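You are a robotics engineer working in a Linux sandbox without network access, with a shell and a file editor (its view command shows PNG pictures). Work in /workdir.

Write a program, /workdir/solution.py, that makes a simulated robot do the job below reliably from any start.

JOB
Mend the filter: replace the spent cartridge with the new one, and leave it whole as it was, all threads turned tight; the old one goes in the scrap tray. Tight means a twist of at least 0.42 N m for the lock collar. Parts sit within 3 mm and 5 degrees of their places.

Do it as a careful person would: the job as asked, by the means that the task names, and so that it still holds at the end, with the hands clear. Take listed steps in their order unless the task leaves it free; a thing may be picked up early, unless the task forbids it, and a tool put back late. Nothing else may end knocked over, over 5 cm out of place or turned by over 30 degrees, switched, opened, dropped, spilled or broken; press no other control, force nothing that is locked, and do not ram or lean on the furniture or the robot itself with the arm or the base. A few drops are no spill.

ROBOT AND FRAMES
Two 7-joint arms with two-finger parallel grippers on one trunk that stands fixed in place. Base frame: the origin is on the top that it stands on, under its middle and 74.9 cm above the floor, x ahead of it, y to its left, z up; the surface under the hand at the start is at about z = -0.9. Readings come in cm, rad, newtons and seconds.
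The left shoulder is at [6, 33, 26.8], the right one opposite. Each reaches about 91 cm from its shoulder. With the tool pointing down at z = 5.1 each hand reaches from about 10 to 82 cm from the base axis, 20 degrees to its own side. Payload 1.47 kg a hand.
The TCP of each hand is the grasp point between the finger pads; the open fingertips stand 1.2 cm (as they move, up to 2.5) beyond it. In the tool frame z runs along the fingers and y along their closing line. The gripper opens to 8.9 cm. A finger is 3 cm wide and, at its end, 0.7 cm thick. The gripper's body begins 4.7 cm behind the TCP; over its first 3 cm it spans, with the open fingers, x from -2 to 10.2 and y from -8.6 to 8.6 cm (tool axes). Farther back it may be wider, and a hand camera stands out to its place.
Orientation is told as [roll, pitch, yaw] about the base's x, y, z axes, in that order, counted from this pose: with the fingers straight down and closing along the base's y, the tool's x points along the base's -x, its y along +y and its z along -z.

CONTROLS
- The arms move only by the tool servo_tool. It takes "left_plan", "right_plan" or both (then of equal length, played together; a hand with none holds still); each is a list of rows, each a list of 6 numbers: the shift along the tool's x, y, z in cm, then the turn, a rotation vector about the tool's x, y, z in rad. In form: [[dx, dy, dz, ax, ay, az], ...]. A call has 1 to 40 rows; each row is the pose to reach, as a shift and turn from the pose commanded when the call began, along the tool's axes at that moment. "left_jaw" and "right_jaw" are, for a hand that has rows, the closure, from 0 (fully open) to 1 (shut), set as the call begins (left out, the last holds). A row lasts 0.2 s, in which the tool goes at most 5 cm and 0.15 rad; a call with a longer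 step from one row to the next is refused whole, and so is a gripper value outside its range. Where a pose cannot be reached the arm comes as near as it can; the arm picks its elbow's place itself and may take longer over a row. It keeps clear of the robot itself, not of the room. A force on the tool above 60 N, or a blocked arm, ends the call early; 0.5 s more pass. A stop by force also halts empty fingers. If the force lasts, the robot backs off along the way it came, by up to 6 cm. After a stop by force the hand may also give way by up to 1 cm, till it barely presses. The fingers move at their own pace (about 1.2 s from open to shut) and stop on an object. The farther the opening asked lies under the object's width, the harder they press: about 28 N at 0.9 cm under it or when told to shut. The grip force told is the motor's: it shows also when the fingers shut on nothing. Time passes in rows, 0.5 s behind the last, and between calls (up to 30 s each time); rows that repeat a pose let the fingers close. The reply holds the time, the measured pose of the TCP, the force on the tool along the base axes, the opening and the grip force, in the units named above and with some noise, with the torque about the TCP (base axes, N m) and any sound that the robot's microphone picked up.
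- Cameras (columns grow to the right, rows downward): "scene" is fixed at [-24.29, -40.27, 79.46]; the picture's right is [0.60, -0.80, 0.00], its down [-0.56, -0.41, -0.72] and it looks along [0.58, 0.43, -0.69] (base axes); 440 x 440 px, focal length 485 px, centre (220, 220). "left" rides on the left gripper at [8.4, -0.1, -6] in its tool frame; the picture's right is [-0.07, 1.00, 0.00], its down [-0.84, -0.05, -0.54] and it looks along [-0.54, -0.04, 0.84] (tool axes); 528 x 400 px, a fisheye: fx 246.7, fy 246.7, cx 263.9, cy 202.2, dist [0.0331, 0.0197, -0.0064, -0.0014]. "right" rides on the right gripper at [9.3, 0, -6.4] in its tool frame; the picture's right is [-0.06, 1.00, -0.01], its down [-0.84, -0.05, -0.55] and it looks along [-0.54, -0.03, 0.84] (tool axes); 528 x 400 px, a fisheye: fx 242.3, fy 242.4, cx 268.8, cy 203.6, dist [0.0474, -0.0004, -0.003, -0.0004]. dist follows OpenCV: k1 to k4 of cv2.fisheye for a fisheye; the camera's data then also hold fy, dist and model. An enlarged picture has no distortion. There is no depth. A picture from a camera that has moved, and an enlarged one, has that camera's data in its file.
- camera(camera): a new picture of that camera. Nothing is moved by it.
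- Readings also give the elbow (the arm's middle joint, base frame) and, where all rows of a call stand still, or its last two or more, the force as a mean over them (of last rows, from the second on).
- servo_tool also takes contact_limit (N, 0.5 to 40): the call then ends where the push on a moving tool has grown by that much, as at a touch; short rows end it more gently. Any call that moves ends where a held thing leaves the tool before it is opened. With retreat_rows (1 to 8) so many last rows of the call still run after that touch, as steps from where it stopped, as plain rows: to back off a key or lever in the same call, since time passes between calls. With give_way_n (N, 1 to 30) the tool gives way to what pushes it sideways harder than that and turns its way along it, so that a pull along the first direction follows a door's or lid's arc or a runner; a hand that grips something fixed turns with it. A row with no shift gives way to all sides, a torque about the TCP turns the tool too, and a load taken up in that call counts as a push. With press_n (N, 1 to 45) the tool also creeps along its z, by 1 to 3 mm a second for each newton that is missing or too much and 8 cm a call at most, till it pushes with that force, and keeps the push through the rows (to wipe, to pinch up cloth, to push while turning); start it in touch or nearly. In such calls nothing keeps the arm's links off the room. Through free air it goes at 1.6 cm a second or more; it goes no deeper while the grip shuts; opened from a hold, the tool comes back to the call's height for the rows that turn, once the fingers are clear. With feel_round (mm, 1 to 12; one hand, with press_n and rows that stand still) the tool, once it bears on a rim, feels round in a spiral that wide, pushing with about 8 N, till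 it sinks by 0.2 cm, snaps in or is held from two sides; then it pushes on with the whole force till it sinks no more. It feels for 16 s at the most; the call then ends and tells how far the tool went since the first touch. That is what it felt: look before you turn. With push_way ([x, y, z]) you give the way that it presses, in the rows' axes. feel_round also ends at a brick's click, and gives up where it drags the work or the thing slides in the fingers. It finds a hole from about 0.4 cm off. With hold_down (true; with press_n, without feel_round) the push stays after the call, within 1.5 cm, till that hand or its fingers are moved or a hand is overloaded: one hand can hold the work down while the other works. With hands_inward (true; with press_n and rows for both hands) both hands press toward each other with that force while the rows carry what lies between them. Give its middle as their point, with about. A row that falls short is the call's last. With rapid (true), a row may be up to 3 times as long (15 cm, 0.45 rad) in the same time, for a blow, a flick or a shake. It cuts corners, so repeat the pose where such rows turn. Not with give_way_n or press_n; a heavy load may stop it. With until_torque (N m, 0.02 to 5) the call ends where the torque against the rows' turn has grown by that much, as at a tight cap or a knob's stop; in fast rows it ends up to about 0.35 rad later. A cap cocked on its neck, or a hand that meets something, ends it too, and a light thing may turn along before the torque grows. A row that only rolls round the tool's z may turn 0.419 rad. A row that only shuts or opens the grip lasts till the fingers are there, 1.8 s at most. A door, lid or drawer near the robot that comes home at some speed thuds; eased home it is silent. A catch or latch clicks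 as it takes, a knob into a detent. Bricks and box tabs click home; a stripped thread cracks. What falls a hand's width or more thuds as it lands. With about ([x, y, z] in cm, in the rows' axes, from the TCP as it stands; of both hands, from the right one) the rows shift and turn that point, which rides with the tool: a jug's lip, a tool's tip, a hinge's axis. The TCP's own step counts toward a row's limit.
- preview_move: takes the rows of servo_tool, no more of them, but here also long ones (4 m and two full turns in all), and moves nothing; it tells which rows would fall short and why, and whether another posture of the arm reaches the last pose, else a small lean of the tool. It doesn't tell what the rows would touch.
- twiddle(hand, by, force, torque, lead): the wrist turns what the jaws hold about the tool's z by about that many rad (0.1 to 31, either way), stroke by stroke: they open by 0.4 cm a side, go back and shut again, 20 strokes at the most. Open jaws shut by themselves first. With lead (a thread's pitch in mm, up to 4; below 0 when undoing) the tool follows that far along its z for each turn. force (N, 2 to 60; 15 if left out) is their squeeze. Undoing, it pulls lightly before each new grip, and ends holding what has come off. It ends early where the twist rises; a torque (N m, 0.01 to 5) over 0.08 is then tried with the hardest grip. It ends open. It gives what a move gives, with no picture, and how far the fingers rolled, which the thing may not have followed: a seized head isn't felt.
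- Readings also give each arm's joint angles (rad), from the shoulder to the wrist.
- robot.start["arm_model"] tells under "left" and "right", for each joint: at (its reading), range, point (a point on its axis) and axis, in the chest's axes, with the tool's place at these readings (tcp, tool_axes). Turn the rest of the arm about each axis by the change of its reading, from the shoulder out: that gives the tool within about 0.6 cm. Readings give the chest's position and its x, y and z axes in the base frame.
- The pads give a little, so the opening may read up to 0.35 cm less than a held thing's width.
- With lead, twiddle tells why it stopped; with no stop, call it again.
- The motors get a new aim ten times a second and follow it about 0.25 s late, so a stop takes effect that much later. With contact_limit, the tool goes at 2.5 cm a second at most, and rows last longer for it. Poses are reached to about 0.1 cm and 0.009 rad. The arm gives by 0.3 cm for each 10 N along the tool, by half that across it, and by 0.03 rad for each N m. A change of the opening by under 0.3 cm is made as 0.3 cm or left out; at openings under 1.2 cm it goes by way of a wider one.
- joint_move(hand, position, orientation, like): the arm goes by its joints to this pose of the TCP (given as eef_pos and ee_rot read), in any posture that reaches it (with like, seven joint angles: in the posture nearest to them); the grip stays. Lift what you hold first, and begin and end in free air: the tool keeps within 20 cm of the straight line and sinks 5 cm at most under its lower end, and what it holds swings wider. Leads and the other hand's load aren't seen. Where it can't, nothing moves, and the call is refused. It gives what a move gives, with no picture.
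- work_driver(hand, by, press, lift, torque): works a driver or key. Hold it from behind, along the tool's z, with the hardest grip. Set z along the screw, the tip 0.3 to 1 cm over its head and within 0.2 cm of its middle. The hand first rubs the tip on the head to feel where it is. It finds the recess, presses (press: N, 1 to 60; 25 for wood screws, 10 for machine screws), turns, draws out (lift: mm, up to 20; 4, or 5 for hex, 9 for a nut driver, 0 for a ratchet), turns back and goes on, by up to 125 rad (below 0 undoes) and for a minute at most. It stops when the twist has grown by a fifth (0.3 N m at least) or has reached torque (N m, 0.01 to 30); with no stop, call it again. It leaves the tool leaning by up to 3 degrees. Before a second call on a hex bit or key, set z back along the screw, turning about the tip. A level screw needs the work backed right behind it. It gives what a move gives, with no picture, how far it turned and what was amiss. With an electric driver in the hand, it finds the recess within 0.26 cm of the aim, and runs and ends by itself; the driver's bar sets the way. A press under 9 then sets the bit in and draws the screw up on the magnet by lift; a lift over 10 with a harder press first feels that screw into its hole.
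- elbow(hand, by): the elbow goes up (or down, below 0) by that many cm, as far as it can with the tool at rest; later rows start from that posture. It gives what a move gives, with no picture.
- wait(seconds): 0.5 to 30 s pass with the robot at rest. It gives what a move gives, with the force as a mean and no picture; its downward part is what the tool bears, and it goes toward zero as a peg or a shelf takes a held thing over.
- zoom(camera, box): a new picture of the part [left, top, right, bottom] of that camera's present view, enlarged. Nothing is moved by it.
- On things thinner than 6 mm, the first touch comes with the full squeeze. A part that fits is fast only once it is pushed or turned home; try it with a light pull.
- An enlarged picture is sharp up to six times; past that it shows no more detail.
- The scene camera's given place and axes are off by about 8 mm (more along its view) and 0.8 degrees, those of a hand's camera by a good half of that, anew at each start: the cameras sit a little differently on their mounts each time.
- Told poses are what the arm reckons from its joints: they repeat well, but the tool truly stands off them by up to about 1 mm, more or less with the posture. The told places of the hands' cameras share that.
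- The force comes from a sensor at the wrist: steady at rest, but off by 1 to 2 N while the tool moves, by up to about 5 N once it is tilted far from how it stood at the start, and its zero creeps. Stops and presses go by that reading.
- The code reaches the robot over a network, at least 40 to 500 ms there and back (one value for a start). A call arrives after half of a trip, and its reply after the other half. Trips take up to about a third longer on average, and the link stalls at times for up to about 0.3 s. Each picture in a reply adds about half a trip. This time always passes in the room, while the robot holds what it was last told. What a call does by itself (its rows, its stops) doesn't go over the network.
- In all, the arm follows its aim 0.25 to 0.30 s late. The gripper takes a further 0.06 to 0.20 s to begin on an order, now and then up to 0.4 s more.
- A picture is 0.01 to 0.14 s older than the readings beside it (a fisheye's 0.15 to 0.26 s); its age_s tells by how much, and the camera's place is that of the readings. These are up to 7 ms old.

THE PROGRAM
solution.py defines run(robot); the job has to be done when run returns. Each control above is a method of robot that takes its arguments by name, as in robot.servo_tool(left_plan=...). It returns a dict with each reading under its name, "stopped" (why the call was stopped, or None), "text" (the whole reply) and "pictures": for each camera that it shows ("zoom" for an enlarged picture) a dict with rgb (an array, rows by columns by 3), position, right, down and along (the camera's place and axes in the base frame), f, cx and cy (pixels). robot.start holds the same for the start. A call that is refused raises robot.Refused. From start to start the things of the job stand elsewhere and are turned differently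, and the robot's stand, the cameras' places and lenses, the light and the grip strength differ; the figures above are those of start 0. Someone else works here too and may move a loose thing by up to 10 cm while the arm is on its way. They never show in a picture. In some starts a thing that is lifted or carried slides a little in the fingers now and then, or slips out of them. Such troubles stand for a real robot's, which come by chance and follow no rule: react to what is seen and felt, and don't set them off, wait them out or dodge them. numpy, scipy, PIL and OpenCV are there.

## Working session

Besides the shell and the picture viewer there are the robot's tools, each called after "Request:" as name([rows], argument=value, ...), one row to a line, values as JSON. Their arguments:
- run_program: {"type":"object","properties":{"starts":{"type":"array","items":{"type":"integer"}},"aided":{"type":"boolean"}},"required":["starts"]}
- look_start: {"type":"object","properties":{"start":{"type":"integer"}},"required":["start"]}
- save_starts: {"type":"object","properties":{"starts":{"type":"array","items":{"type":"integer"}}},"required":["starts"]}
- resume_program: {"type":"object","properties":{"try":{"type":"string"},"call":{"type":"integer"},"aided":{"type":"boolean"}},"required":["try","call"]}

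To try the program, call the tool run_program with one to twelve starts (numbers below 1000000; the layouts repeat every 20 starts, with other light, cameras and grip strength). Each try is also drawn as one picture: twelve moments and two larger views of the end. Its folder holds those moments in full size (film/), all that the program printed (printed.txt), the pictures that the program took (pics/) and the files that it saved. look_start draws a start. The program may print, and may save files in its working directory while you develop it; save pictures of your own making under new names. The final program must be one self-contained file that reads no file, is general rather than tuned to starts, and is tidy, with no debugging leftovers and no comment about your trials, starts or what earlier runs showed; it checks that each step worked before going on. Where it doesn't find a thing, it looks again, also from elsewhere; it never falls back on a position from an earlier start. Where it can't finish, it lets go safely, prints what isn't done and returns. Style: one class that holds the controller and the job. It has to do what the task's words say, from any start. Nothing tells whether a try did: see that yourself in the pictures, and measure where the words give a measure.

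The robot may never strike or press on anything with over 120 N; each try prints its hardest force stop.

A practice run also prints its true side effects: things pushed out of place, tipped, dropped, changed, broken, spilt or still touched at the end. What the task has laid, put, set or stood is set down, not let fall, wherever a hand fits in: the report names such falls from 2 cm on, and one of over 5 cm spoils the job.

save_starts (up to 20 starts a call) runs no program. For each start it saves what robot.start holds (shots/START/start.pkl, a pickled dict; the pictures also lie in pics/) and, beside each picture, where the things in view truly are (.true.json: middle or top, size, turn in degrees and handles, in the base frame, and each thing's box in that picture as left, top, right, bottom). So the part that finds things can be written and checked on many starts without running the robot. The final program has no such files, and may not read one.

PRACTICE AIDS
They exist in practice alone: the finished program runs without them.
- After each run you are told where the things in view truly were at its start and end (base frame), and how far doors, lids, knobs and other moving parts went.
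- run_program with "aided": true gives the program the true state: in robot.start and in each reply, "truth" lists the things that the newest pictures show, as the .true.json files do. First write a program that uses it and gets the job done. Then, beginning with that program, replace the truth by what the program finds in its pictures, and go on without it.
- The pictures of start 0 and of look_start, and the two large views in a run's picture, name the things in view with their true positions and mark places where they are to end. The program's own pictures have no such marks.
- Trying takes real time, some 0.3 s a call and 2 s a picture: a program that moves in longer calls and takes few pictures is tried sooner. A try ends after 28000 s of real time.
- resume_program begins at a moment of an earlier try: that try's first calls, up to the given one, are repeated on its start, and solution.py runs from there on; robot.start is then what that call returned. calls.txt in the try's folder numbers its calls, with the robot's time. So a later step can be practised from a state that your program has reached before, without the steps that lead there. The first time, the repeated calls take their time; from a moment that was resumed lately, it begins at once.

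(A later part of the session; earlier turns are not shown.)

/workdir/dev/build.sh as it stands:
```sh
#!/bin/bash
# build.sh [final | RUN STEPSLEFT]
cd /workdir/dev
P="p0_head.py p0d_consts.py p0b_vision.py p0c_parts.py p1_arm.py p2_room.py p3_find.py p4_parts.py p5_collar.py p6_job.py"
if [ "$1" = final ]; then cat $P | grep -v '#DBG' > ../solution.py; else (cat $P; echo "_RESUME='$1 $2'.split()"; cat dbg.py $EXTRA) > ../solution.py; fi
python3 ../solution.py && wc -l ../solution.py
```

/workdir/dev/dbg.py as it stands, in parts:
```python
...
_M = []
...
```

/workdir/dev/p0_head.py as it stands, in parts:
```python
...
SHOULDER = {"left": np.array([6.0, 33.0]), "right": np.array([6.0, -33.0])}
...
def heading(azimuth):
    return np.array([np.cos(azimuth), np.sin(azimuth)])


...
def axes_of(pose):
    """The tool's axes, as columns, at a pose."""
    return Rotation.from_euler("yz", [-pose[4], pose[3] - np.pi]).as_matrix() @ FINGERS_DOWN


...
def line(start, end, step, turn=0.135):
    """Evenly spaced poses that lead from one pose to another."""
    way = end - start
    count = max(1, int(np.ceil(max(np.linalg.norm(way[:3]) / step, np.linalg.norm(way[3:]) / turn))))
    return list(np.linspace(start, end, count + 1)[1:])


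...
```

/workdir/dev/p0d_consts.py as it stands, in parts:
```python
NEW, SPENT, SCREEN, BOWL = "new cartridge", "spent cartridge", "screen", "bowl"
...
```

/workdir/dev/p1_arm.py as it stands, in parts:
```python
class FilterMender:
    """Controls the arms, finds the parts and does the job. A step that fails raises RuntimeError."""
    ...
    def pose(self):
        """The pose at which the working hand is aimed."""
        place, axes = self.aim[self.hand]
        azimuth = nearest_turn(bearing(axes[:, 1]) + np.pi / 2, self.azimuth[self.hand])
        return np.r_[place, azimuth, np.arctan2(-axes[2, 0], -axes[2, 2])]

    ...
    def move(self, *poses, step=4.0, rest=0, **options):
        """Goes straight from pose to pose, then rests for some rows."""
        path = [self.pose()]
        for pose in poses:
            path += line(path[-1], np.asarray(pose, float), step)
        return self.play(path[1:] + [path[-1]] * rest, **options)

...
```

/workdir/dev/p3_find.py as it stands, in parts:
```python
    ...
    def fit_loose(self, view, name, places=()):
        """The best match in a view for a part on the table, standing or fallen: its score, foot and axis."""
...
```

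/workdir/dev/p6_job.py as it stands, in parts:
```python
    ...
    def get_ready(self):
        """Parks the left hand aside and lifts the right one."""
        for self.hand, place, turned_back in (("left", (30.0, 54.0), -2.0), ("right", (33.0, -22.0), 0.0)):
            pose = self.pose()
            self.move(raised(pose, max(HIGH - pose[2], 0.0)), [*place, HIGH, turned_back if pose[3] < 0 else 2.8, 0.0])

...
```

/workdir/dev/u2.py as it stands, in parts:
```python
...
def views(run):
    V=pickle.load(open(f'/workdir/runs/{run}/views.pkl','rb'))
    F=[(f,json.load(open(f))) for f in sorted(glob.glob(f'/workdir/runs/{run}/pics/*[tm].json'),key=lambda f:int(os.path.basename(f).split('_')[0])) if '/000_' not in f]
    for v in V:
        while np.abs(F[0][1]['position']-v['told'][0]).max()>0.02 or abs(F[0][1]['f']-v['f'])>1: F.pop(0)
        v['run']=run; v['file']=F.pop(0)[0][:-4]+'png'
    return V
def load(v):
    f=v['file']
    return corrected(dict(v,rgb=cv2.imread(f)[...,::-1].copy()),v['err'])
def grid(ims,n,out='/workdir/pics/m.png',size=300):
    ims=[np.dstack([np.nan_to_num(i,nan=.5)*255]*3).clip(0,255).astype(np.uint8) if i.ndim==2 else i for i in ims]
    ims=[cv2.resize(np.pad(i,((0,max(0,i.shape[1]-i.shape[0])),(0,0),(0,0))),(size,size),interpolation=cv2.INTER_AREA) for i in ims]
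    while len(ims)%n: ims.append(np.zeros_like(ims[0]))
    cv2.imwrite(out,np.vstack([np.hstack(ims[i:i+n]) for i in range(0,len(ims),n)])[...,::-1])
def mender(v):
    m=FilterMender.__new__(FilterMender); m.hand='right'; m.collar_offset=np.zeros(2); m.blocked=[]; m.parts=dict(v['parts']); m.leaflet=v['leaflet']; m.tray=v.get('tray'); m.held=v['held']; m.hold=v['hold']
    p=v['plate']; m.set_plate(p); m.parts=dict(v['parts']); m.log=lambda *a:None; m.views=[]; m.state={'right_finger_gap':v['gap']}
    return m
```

```bash
cd /workdir && L(){ awk "/== $2 /,0" runs/024_start$1/log.txt | grep -vE "carry |lowered|gripped|carried" | sed -E 's/stopped in row.*TOUCH/TOUCH/' | tr -s ' ' | cut -c1-170 | head -$3; echo; }; L 46 6 12; L 59 6 22; L 43 7 26
```

```text
[124 266] == 6 take the screen off call 123
[130 277] T sediment screen [29.5, 10.0, 14.9] tilt 0 [13.5, 16.4]
[132 280] T sediment screen [19.2, 6.5, 14.9] tilt 0 [13.5, 16.3]
[133 281] ! DROP screen [19.22 6.54 16.73 -0.25 -0. ]
[134 283] T sediment screen [13.7, 0.6, 0.4] tilt 90 [-1.6, 2.3]
[134 283] TEXT heard: thud
[136 285] LOST [19.26 6.51 16.73] F [0. 0.3 0.2] gap 1.76 0.1 REL (array([-3.97, 7.06, 14.58]), 90)
[139 289] fit screen 18 0.4 [13. -0.36 0.45] [0.65 0.69 0. ]
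[141 295] fit screen 19 0.29 [12.98 -0.3 0.45] [0.63 0.71 0. ]
[146 304] T sediment screen [13.7, 0.6, 2.9] tilt 89 [0.9, 4.9]
[149 313] T sediment screen [15.9, 5.5, 22.1] tilt 178 [20.6, 23.6]
[149 313] short [14.45 6.63 14.25 -0.63 -1.07] [14.53 6.62 23.3 -0.63 -1.07] None

[167 313] == 6 take the screen off call 166
[173 323] T sediment screen [24.7, 0.9, 15.9] tilt 0 [14.4, 17.4]
[175 326] T sediment screen [14.9, -7.5, 15.9] tilt 0 [14.4, 17.4]
[176 328] T sediment screen [14.6, -7.6, 15.9] tilt 11 [14.1, 17.7]
[176 328] ! DROP screen [14.93 -7.53 17.61 0.2 0.2 ]
[177 329] T sediment screen [-5.1, -25.8, 0.8] tilt 180 [-0.7, 2.2]
[177 329] TEXT heard: thud
[179 330] LOST [14.96 -7.52 17.62] F [ 0.2 0. -0.3] gap 1.92 0.1 REL (array([-19.6 , 13.83, 19.33]), 180)
[182 339] fit screen 28 0.0 [17.35 -8.15 -0.77] [-0. -0. 0.99]
[183 339] fit screen 29 -1.0 None None
[185 343] fit screen 30 0.0 [13.3 -6.16 -0.77] [0. 0. 0.99]
[186 343] fit screen 31 -1.0 None None
[187 345] elbow -17.91 [ -7.41 -42.62 51.62] [ 0.6 -0.76 -0.08 2.23 -0.05 1.67 -2.37] [-0.01 0.08 -0.02] None
[189 348] fit screen 32 0.0 [12.85 -8.01 -0.77] [-0. -0. 0.99]
[190 348] fit screen 33 -1.0 None None
[192 351] fit screen 34 0.0 [13.64 -6.4 -0.77] [ 0. -0. 0.99]
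[193 351] fit screen 35 -1.0 None None
[195 355] fit screen 36 0.0 [13.63 -7.26 -0.77] [ 0. -0. 0.99]
[196 355] fit screen 37 0.11 [ -5.09 -25.41 -0.77] [ 0. -0. 0.99]
[197 355] fit screen 38 0.4 [ -5.29 -25.83 -0.77] [ 0. -0. 0.99]
[199 364] fit screen 39 0.29 [ -4.95 -25.89 -0.77] [ 0. -0. 0.99]
[202 370] T sediment screen [-5.0, -26.0, 0.8] tilt 180 [-0.7, 2.2]

[96 212] == 7 take the bowl off call 95
[97 213] elbow -7.6 [ 22.21 -33.21 51.71] [-0.2 0.42 0.62 1.8 0.21 1.69 0.57] [ 0.03 -0.02 0. ] None
[103 228] T filter bowl [35.4, -11.5, 22.2] tilt 0 [16.9, 27.6]
[103 228] T lock collar [35.4, -11.5, 16.8] tilt 0 [15.7, 17.9]
[105 230] elbow 9.25 [ -2.39 -30.4 55.2 ] [ 0.02 -0.44 0.54 2.34 0.23 1.19 0.69] [ 0.01 0. -0.02] None
[106 232] T filter bowl [31.8, -19.5, 22.2] tilt 0 [16.9, 27.6]
[106 232] T lock collar [31.8, -19.5, 16.8] tilt 0 [15.7, 17.9]
[107 233] T filter bowl [31.3, -19.3, 22.3] tilt 11 [16.4, 28.2]
[107 233] T lock collar [30.4, -19.0, 17.0] tilt 11 [15.3, 18.7]
[107 233] ! DROP bowl [ 31.79 -19.52 24.98 -0.27 0.2 ]
[108 235] T filter bowl [20.6, -23.3, 2.3] tilt 97 [-1.7, 6.3]
[108 235] T lock collar [22.4, -21.1, 2.8] tilt 106 [-1.6, 7.1]
[108 235] TEXT heard: thud
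[109 236] T filter bowl [20.5, -23.0, 2.2] tilt 96 [-1.6, 6.0]
[109 236] T lock collar [22.5, -20.3, 2.6] tilt 92 [-1.7, 7.0]
[110 236] T sediment screen [35.4, -11.5, 11.7] tilt 0 [10.1, 13.3]
[110 236] T spent cartridge [35.4, -11.5, 8.3] tilt 0 [3.7, 12.9]
[110 236] LOST [ 31.85 -19.5 24.99] F [-0.1 0. 0.2] gap 3.69 0.1 REL (array([-5.36, 6.39, 21.57]), 96)
[113 242] fit bowl 14 0.05 [ 23.11 -22.83 2.75] [ 0.54 0.89 -0.1 ]
[114 242] fit bowl 15 0.13 [ 25.42 -20.07 2.75] [-0.53 -0.89 -0.1 ]
[115 242] fit bowl 16 0.08 [ 21.62 -23.86 -0.51] [0. 0. 1.04]
[116 248] elbow 11.38 [ -5.59 -32.6 54.19] [ 0.13 -0.56 0.35 2.76 0.24 0.93 1.61] [ 0. -0.01 -0.02] None
[119 257] fit bowl 17 0.04 [ 21.85 -21.16 2.75] [ 0.81 -0.65 -0.1 ]
[120 257] fit bowl 18 0.12 [ 25.59 -24.55 2.75] [-0.83 0.62 -0.1 ]
[121 257] fit bowl 19 0.18 [ 23.82 -18.91 2.75] [-0.64 -0.82 -0.1 ]
[122 263] elbow -16.27 [ -5.39 -45.6 51.3 ] [ 0.78 -0.78 -0.18 2.23 -0.13 1.68 -2.26] [-0.04 -0.02 0.02] None
```

```bash
cd /workdir && L(){ awk "/== $2 /,0" runs/024_start$1/log.txt | awk '/DROP/,0' | grep -vE "carry |lowered|gripped|carried|elbow|TEXT|LOST" | sed -E 's/stopped in row.*TOUCH/TOUCH/; s/ (new|spent) cartridge//; s/ sediment screen//' | tr -s ' ' | cut -c1-130 | head -$3; echo; }; L 50 5 12; L 52 5 14; L 54 4 12; L 57 4 10; L 68 3 40
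```

```text
[173 314] ! DROP [34.18 20.03 15.98 2.62 -0.4 ]
[174 316] T [33.9, 28.3, 2.2] tilt 90 [-0.4, 4.8]
[174 316] T scrap tray [35.6, 24.8, 1.4] tilt 0 [-0.2, 2.9]
[179 321] fit 24 0.21 [30.89 25.34 1.78] [0.77 0.75 0. ]
[181 326] fit 25 0.22 [30.43 25.23 1.78] [0.77 0.75 0. ]
[183 330] fit 26 0.22 [30.5 25.18 1.78] [0.77 0.75 0. ]
[185 333] fit 27 0.14 [30.67 25.42 1.78] [0.77 0.75 0. ]
[187 336] fit 28 0.14 [35.94 30.64 1.78] [-0.79 -0.73 0. ]
[189 340] short [28.76 15.03 30. 0.77 0.5 ] [31.4 20.86 13.02 0.77 0.5 ] None

[174 334] ! DROP [28. 9.77 15.88 -0.18 0.21]
[175 336] T [14.5, 14.1, 1.7] tilt 90 [-1.0, 4.4]
[175 336] T scrap tray [25.4, 15.4, 1.3] tilt 0 [-0.2, 2.7]
[176 338] T [7.0, 23.5, 1.7] tilt 90 [-1.0, 4.3]
[180 341] fit 33 0.13 [26.75 10.2 1.69] [-0.35 0.96 0. ]
[182 348] fit 34 0.02 [26.62 20.86 1.69] [-0.95 -0.38 0. ]
[183 348] fit 35 -1.0 None None
[185 354] fit 36 0.02 [22.09 8.94 1.69] [0.95 0.39 0. ]
[186 354] fit 37 0.02 [30.47 12.36 1.69] [-0.9 -0.48 0. ]
[188 359] fit 38 0.04 [22.11 9.27 1.69] [0.95 0.37 0. ]
[189 359] fit 39 0.05 [ 5.85 21.62 1.69] [0.82 0.61 0. ]
[190 359] fit 40 0.06 [ 4.17 21.49 1.69] [0.82 0.61 0. ]
[192 365] fit 41 0.01 [28.35 16.36 1.69] [-0.37 0.96 0. ]
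[193 365] fit 42 0.04 [ 5.22 21.74 1.69] [0.83 0.61 0. ]

[192 365] ! DROP [ 26.37 -28.53 12.49 -0.09 -0.4 ]
[193 366] T [33.5, -27.2, 1.1] tilt 90 [-1.4, 3.7]
[199 373] fit 39 0.23 [ 29.39 -28.13 1.29] [0.95 0.18 0. ]
[202 378] fit 40 0.4 [ 29.53 -27.89 1.29] [0.95 0.18 0. ]
[204 382] short [ 34.96 -26.87 2.87 0.19 0.5 ] [ 34.91 -26.86 6.57 0.19 0.5 ] TOUCH
[204 382] ! MISSED [-0.05 0.01 3.7 -0. -0. ] 6.2
[208 386] fit 41 0.4 [ 29.48 -27.91 1.29] [0.95 0.19 0. ]
[210 390] short [ 34.9 -26.85 2.87 0.19 0.5 ] [ 34.97 -26.83 6.62 0.19 0.5 ] TOUCH
[210 390] ! MISSED [0.07 0.02 3.75 0. 0. ] 6.2
[214 393] fit 42 0.39 [ 29.46 -27.9 1.29] [0.95 0.18 0. ]
[216 398] T lock collar [39.2, -21.6, 0.3] tilt 0 [-0.7, 1.3]
[216 398] short [ 34.89 -26.85 2.87 0.19 0.5 ] [ 34.9 -26.84 6.58 0.2 0.5 ] TOUCH

[196 385] ! DROP [ 17.68 -16.12 10.14 0.52 0.2 ]
[197 387] T [11.2, -17.5, 1.1] tilt 90 [-1.3, 3.4]
[203 393] fit 39 0.43 [ 15.3 -16.76 1. ] [-0.95 -0.16 0. ]
[204 396] short [ 9.19 -17.77 8.94 0.16 -1.07] [ 14.8 -16.51 12.81 0.4 -0.35] None
[205 396] fit 40 0.43 [ 15.28 -16.8 1. ] [-0.95 -0.16 0. ]
[207 399] short [ 9.18 -17.82 8.94 0.17 -1.07] [ 14.64 -16.49 12.93 0.39 -0.38] None
[208 399] fit 41 0.42 [ 15.26 -16.76 1. ] [-0.95 -0.16 0. ]
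[210 402] short [ 9.16 -17.8 8.94 0.17 -1.07] [ 14.5 -16.45 13. 0.39 -0.38] None
[211 402] fit 42 0.43 [ 15.28 -16.76 1. ] [-0.95 -0.16 0. ]
[213 405] short [ 9.18 -17.76 8.94 0.16 -1.07] [ 14.45 -16.36 13.12 0.38 -0.4 ] None

[210 427] ! DROP screen [37.81 4.21 5.88 -0.64 -0.4 ]
[211 429] T [44.4, -1.2, 0.8] tilt 180 [-0.7, 2.2]
[216 435] fit screen 46 0.04 [44.28 -1.28 -0.66] [ 0. -0. 0.96]
[217 435] fit screen 47 0.31 [44.37 -1.24 -0.66] [ 0. -0. 0.96]
[218 435] fit screen 48 0.28 [44.34 -1.23 -0.66] [ 0. -0. 0.96]
[220 440] fit screen 49 0.26 [44.34 -1.28 -0.66] [ 0. -0. 0.96]
[225 450] T [44.3, -1.3, 3.3] tilt 180 [1.9, 4.7]
[228 456] T [27.3, 13.3, 15.4] tilt 180 [13.9, 16.8]
[231 460] T [27.3, 13.4, 13.1] tilt 180 [11.6, 14.5]
[231 460] short [27.31 13.26 9.36 -0.66 0. ] [27.32 13.32 14.85 -0.66 -0. ] TOUCH
[232 460] left 2.49
[234 466] pressed 6 [ 0.02 0.05 2.48 -0. 0. ] [-0.3 0.3 5.6]
[235 483] T [27.4, 13.3, 7.4] tilt 2 [3.2, 11.7]
[235 483] T [27.2, 13.9, 13.1] tilt 179 [11.6, 14.6]
[235 483] pressed 8 [-0. 0.64 2.54 0. 0.01] [-2.6 -0.9 7.6]
[236 488] T [27.3, 13.2, 7.4] tilt 0 [3.2, 11.6]
[236 488] pressed 2 [-0.04 0.51 2.48 -0. -0. ] [-0.4 -0.9 2.3]
[237 491] T [27.3, 13.2, 17.3] tilt 179 [15.9, 18.8]
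[239 495] T [37.7, 2.8, 3.7] tilt 180 [2.2, 5.1]
[242 500] T [37.8, 2.9, 0.8] tilt 180 [-0.7, 2.2]
[242 500] short [37.81 2.76 -0.43 -0.66 0. ] [37.84 2.84 2.55 -0.65 0. ] TOUCH
[243 500] left -0.02
[249 508] fit screen 58 0.27 [37.8 2.76 -0.66] [-0. 0. 0.96]
[254 518] T [37.8, 2.8, 3.3] tilt 180 [1.8, 4.7]
[257 523] T [27.3, 13.3, 15.3] tilt 180 [13.9, 16.8]
[260 527] T [27.3, 13.3, 13.0] tilt 180 [11.6, 14.5]
[260 527] short [27.31 13.26 9.39 -0.66 0. ] [27.34 13.3 14.86 -0.66 0. ] TOUCH
[261 527] left 2.47
[263 533] pressed 6 [0.03 0.02 2.49 0. 0. ] [-0.5 -0.5 7.3]
[264 550] T [27.3, 13.9, 13.1] tilt 180 [11.6, 14.5]
[264 550] pressed 8 [0.04 0.59 2.5 0. 0. ] [-2.4 -0.2 6.3]
[265 555] pressed 2 [ 0.01 0.5 2.5 0. -0.02] [-0.7 -0.4 2.3]
[266 558] T [27.3, 13.2, 17.3] tilt 180 [15.8, 18.7]
[268 562] T [37.8, 2.7, 3.7] tilt 180 [2.3, 5.2]
[271 568] T [37.9, 2.8, 0.8] tilt 180 [-0.7, 2.2]
[271 568] short [37.81 2.76 -0.4 -0.66 0. ] [37.91 2.78 2.6 -0.66 -0. ] TOUCH
[272 568] left -0.0
[278 575] fit screen 67 0.27 [37.77 2.62 -0.66] [-0. 0. 0.96]
[283 584] T [37.7, 2.7, 3.3] tilt 180 [1.8, 4.7]
[286 590] T [27.2, 13.2, 15.4] tilt 180 [14.0, 16.8]
```

```bash
cd /workdir && cat > /tmp/a.py <<'E'
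exec(open('/workdir/dev/u2.py').read())
ims=[]
for run,name,idx in (('024_start68',SCREEN,(47,49)),('024_start46',SCREEN,(18,19)),('024_start59',SCREEN,(39,)),('021_start53',SCREEN,(38,)),('024_start50',SPENT,(24,27)),('024_start52',SPENT,(33,40)),('024_start43',BOWL,(16,19))):
    V=views(run)
    for i in idx:
        v=V[i]; w=load(v); m=mender(v); q=m.fit_loose(w,name); ims.append(w['rgb'])
        print(run,i,np.array([f[0] for f in m.fits])[:12])
grid(ims,4)
E
python3 /tmp/a.py; grep "fit screen" runs/021_start53/log.txt
```

```text
024_start68 47 [0.31 0.28 0.04 0.04 0.04 0.04]
024_start68 49 [0.26 0.24 0.16 0.13 0.13 0.16]
024_start46 18 [0.06 0.04 0.4  0.4  0.37 0.37 0.06 0.04 0.39 0.39 0.37 0.36]
024_start46 19 [0.07 0.05 0.29 0.29 0.3  0.29]
024_start59 39 [0.29 0.29 0.04 0.06 0.05 0.04]
021_start53 38 [0.34 0.24 0.15 0.07 0.1  0.05]
024_start50 24 [0.11 0.21 0.21 0.14 0.14 0.1  0.21 0.21 0.14 0.14]
024_start50 27 [0.07 0.03 0.05 0.06 0.08 0.09 0.14 0.07 0.15 0.08 0.   0.02]
024_start52 33 [0.04 0.1  0.13 0.12 0.12 0.04 0.11 0.12 0.12 0.1 ]
024_start52 40 [0.02 0.06 0.06 0.07 0.04 0.02 0.06 0.06 0.13 0.11]
024_start43 16 [0.08 0.05 0.06 0.   0.05 0.02 0.03 0.04 0.08 0.1 ]
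024_start43 19 [0.02 0.06 0.04 0.06 0.06 0.01 0.03 0.03 0.18 0.18 0.   0.06]
[187 358]   fit screen 38 0.35 [44.95 -4.67 -0.41] [-0.    0.    0.97]
```

View /workdir/pics/m.png

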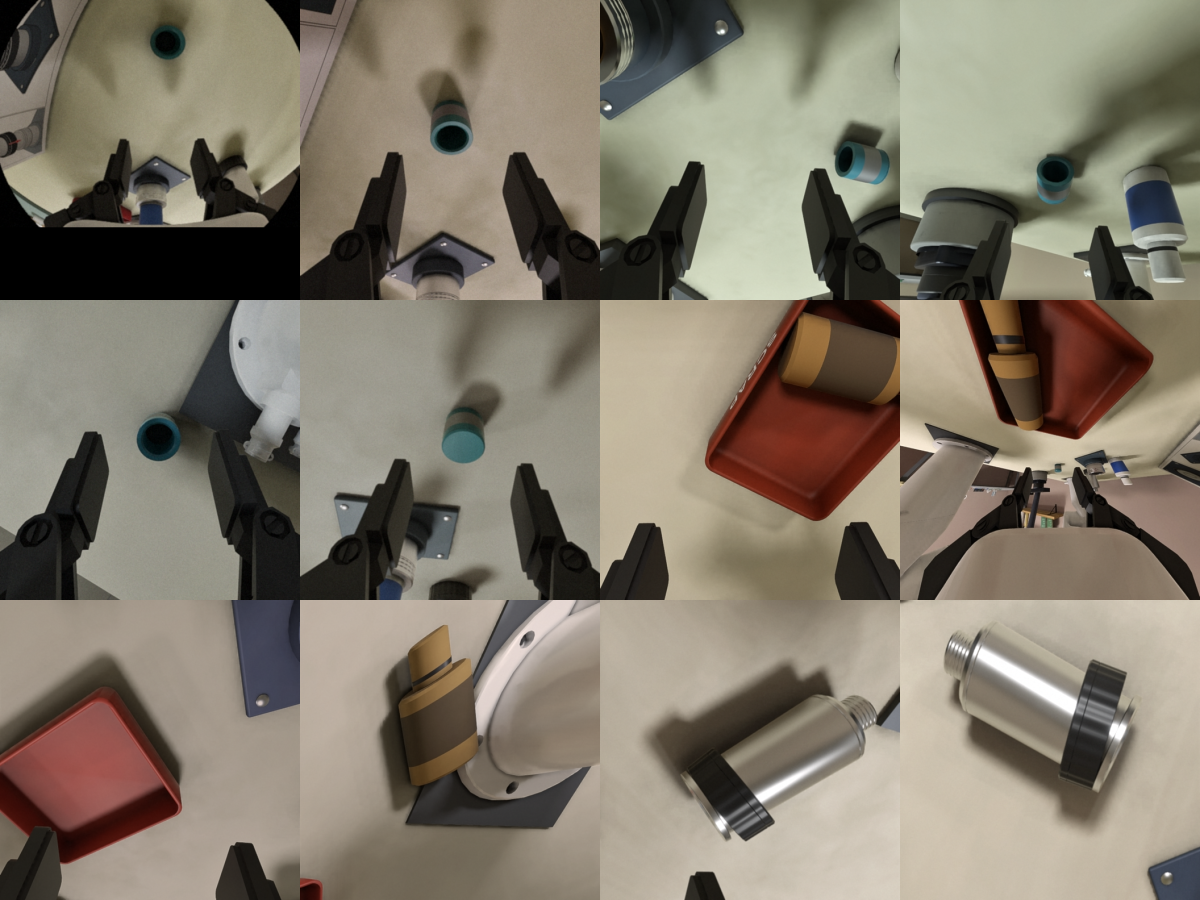

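```bash
cd /workdir && cat > dev/x2.py <<'E'
def _mend(self):
    _M.append(self); self.get_ready(); self.move([30,-15,20,0.5,0]); first=True
    def pv(p):
        place,axes=self.aim['right']; path=line(self.pose(),p,8,0.5)
        rows=[np.r_[(q[:3]-place)@axes,Rotation.from_matrix(axes.T@axes_of(q)).as_rotvec()].tolist() for q in path]
        return self.robot.preview_move(right_plan=rows)
    r=pv(np.array([30,0,10,0.5,0])); print(list(r),r['text']); ok=r['text'][-25:]
    print(pv(np.array([8,10,10,0.5,0]))['text'])
    for z in (3,14,26):
      for az in (0,1.5):
        out=[]
        for rad in (22,28,34,40,48,56,64):
            lo,hi=60,124
            while hi-lo>2:
                b=(lo+hi)//2
                if 'short' not in pv(np.r_[SHOULDER['right']+rad*heading(np.radians(b)),z,az,0])['text']: lo=b
                else: hi=b
            out.append(lo)
        print(z,az,out)
FilterMender.mend=_mend
E
EXTRA=x2.py dev/build.sh
```

```text
1134 ../solution.py
```

Request:
run_program(starts=[43], aided=true)

```text
start 43: the program ran to its end; ended at 49 s after 215 calls; force stops 0; side effects: none; picture: runs/025_start43/film.png
truly, at the start (base frame, cm): new cartridge middle [34.9, -2.4, 4.1], turned 44.0 degrees; filter bowl middle [35.4, -11.5, 10.2], turned -80.0 degrees; lock collar middle [35.4, -11.5, 4.8], turned -80.0 degrees; scrap top [26.8, 11.4, -0.1], turned -106.0 degrees; scrap tray middle [26.8, 11.4, 1.0], turned -106.0 degrees; leaflet middle [66.2, -5.9, 12.9], turned -63.0 degrees
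truly, at the end (base frame, cm): new cartridge middle [34.9, -2.4, 4.1], turned 44.0 degrees; filter bowl middle [35.4, -11.5, 10.2], turned -80.0 degrees; lock collar middle [35.4, -11.5, 4.8], turned -80.0 degrees; scrap top [26.8, 11.4, -0.1], turned -106.0 degrees; scrap tray middle [26.8, 11.4, 1.0], turned -106.0 degrees; leaflet middle [66.2, -5.9, 12.9], turned -63.0 degrees
['stopped', 'text', 'every row is in reach', 'truth', 'pictures'] every row is in reach
every row is in reach
3 0 [122, 88, 88, 88, 98, 80, 78]
3 1.5 [98, 82, 80, 88, 104, 82, 74]
14 0 [122, 96, 92, 94, 88, 80, 78]
14 1.5 [122, 104, 86, 98, 84, 80, 76]
26 0 [122, 104, 98, 98, 86, 82, 80]
26 1.5 [122, 110, 92, 102, 88, 78, 78]
```

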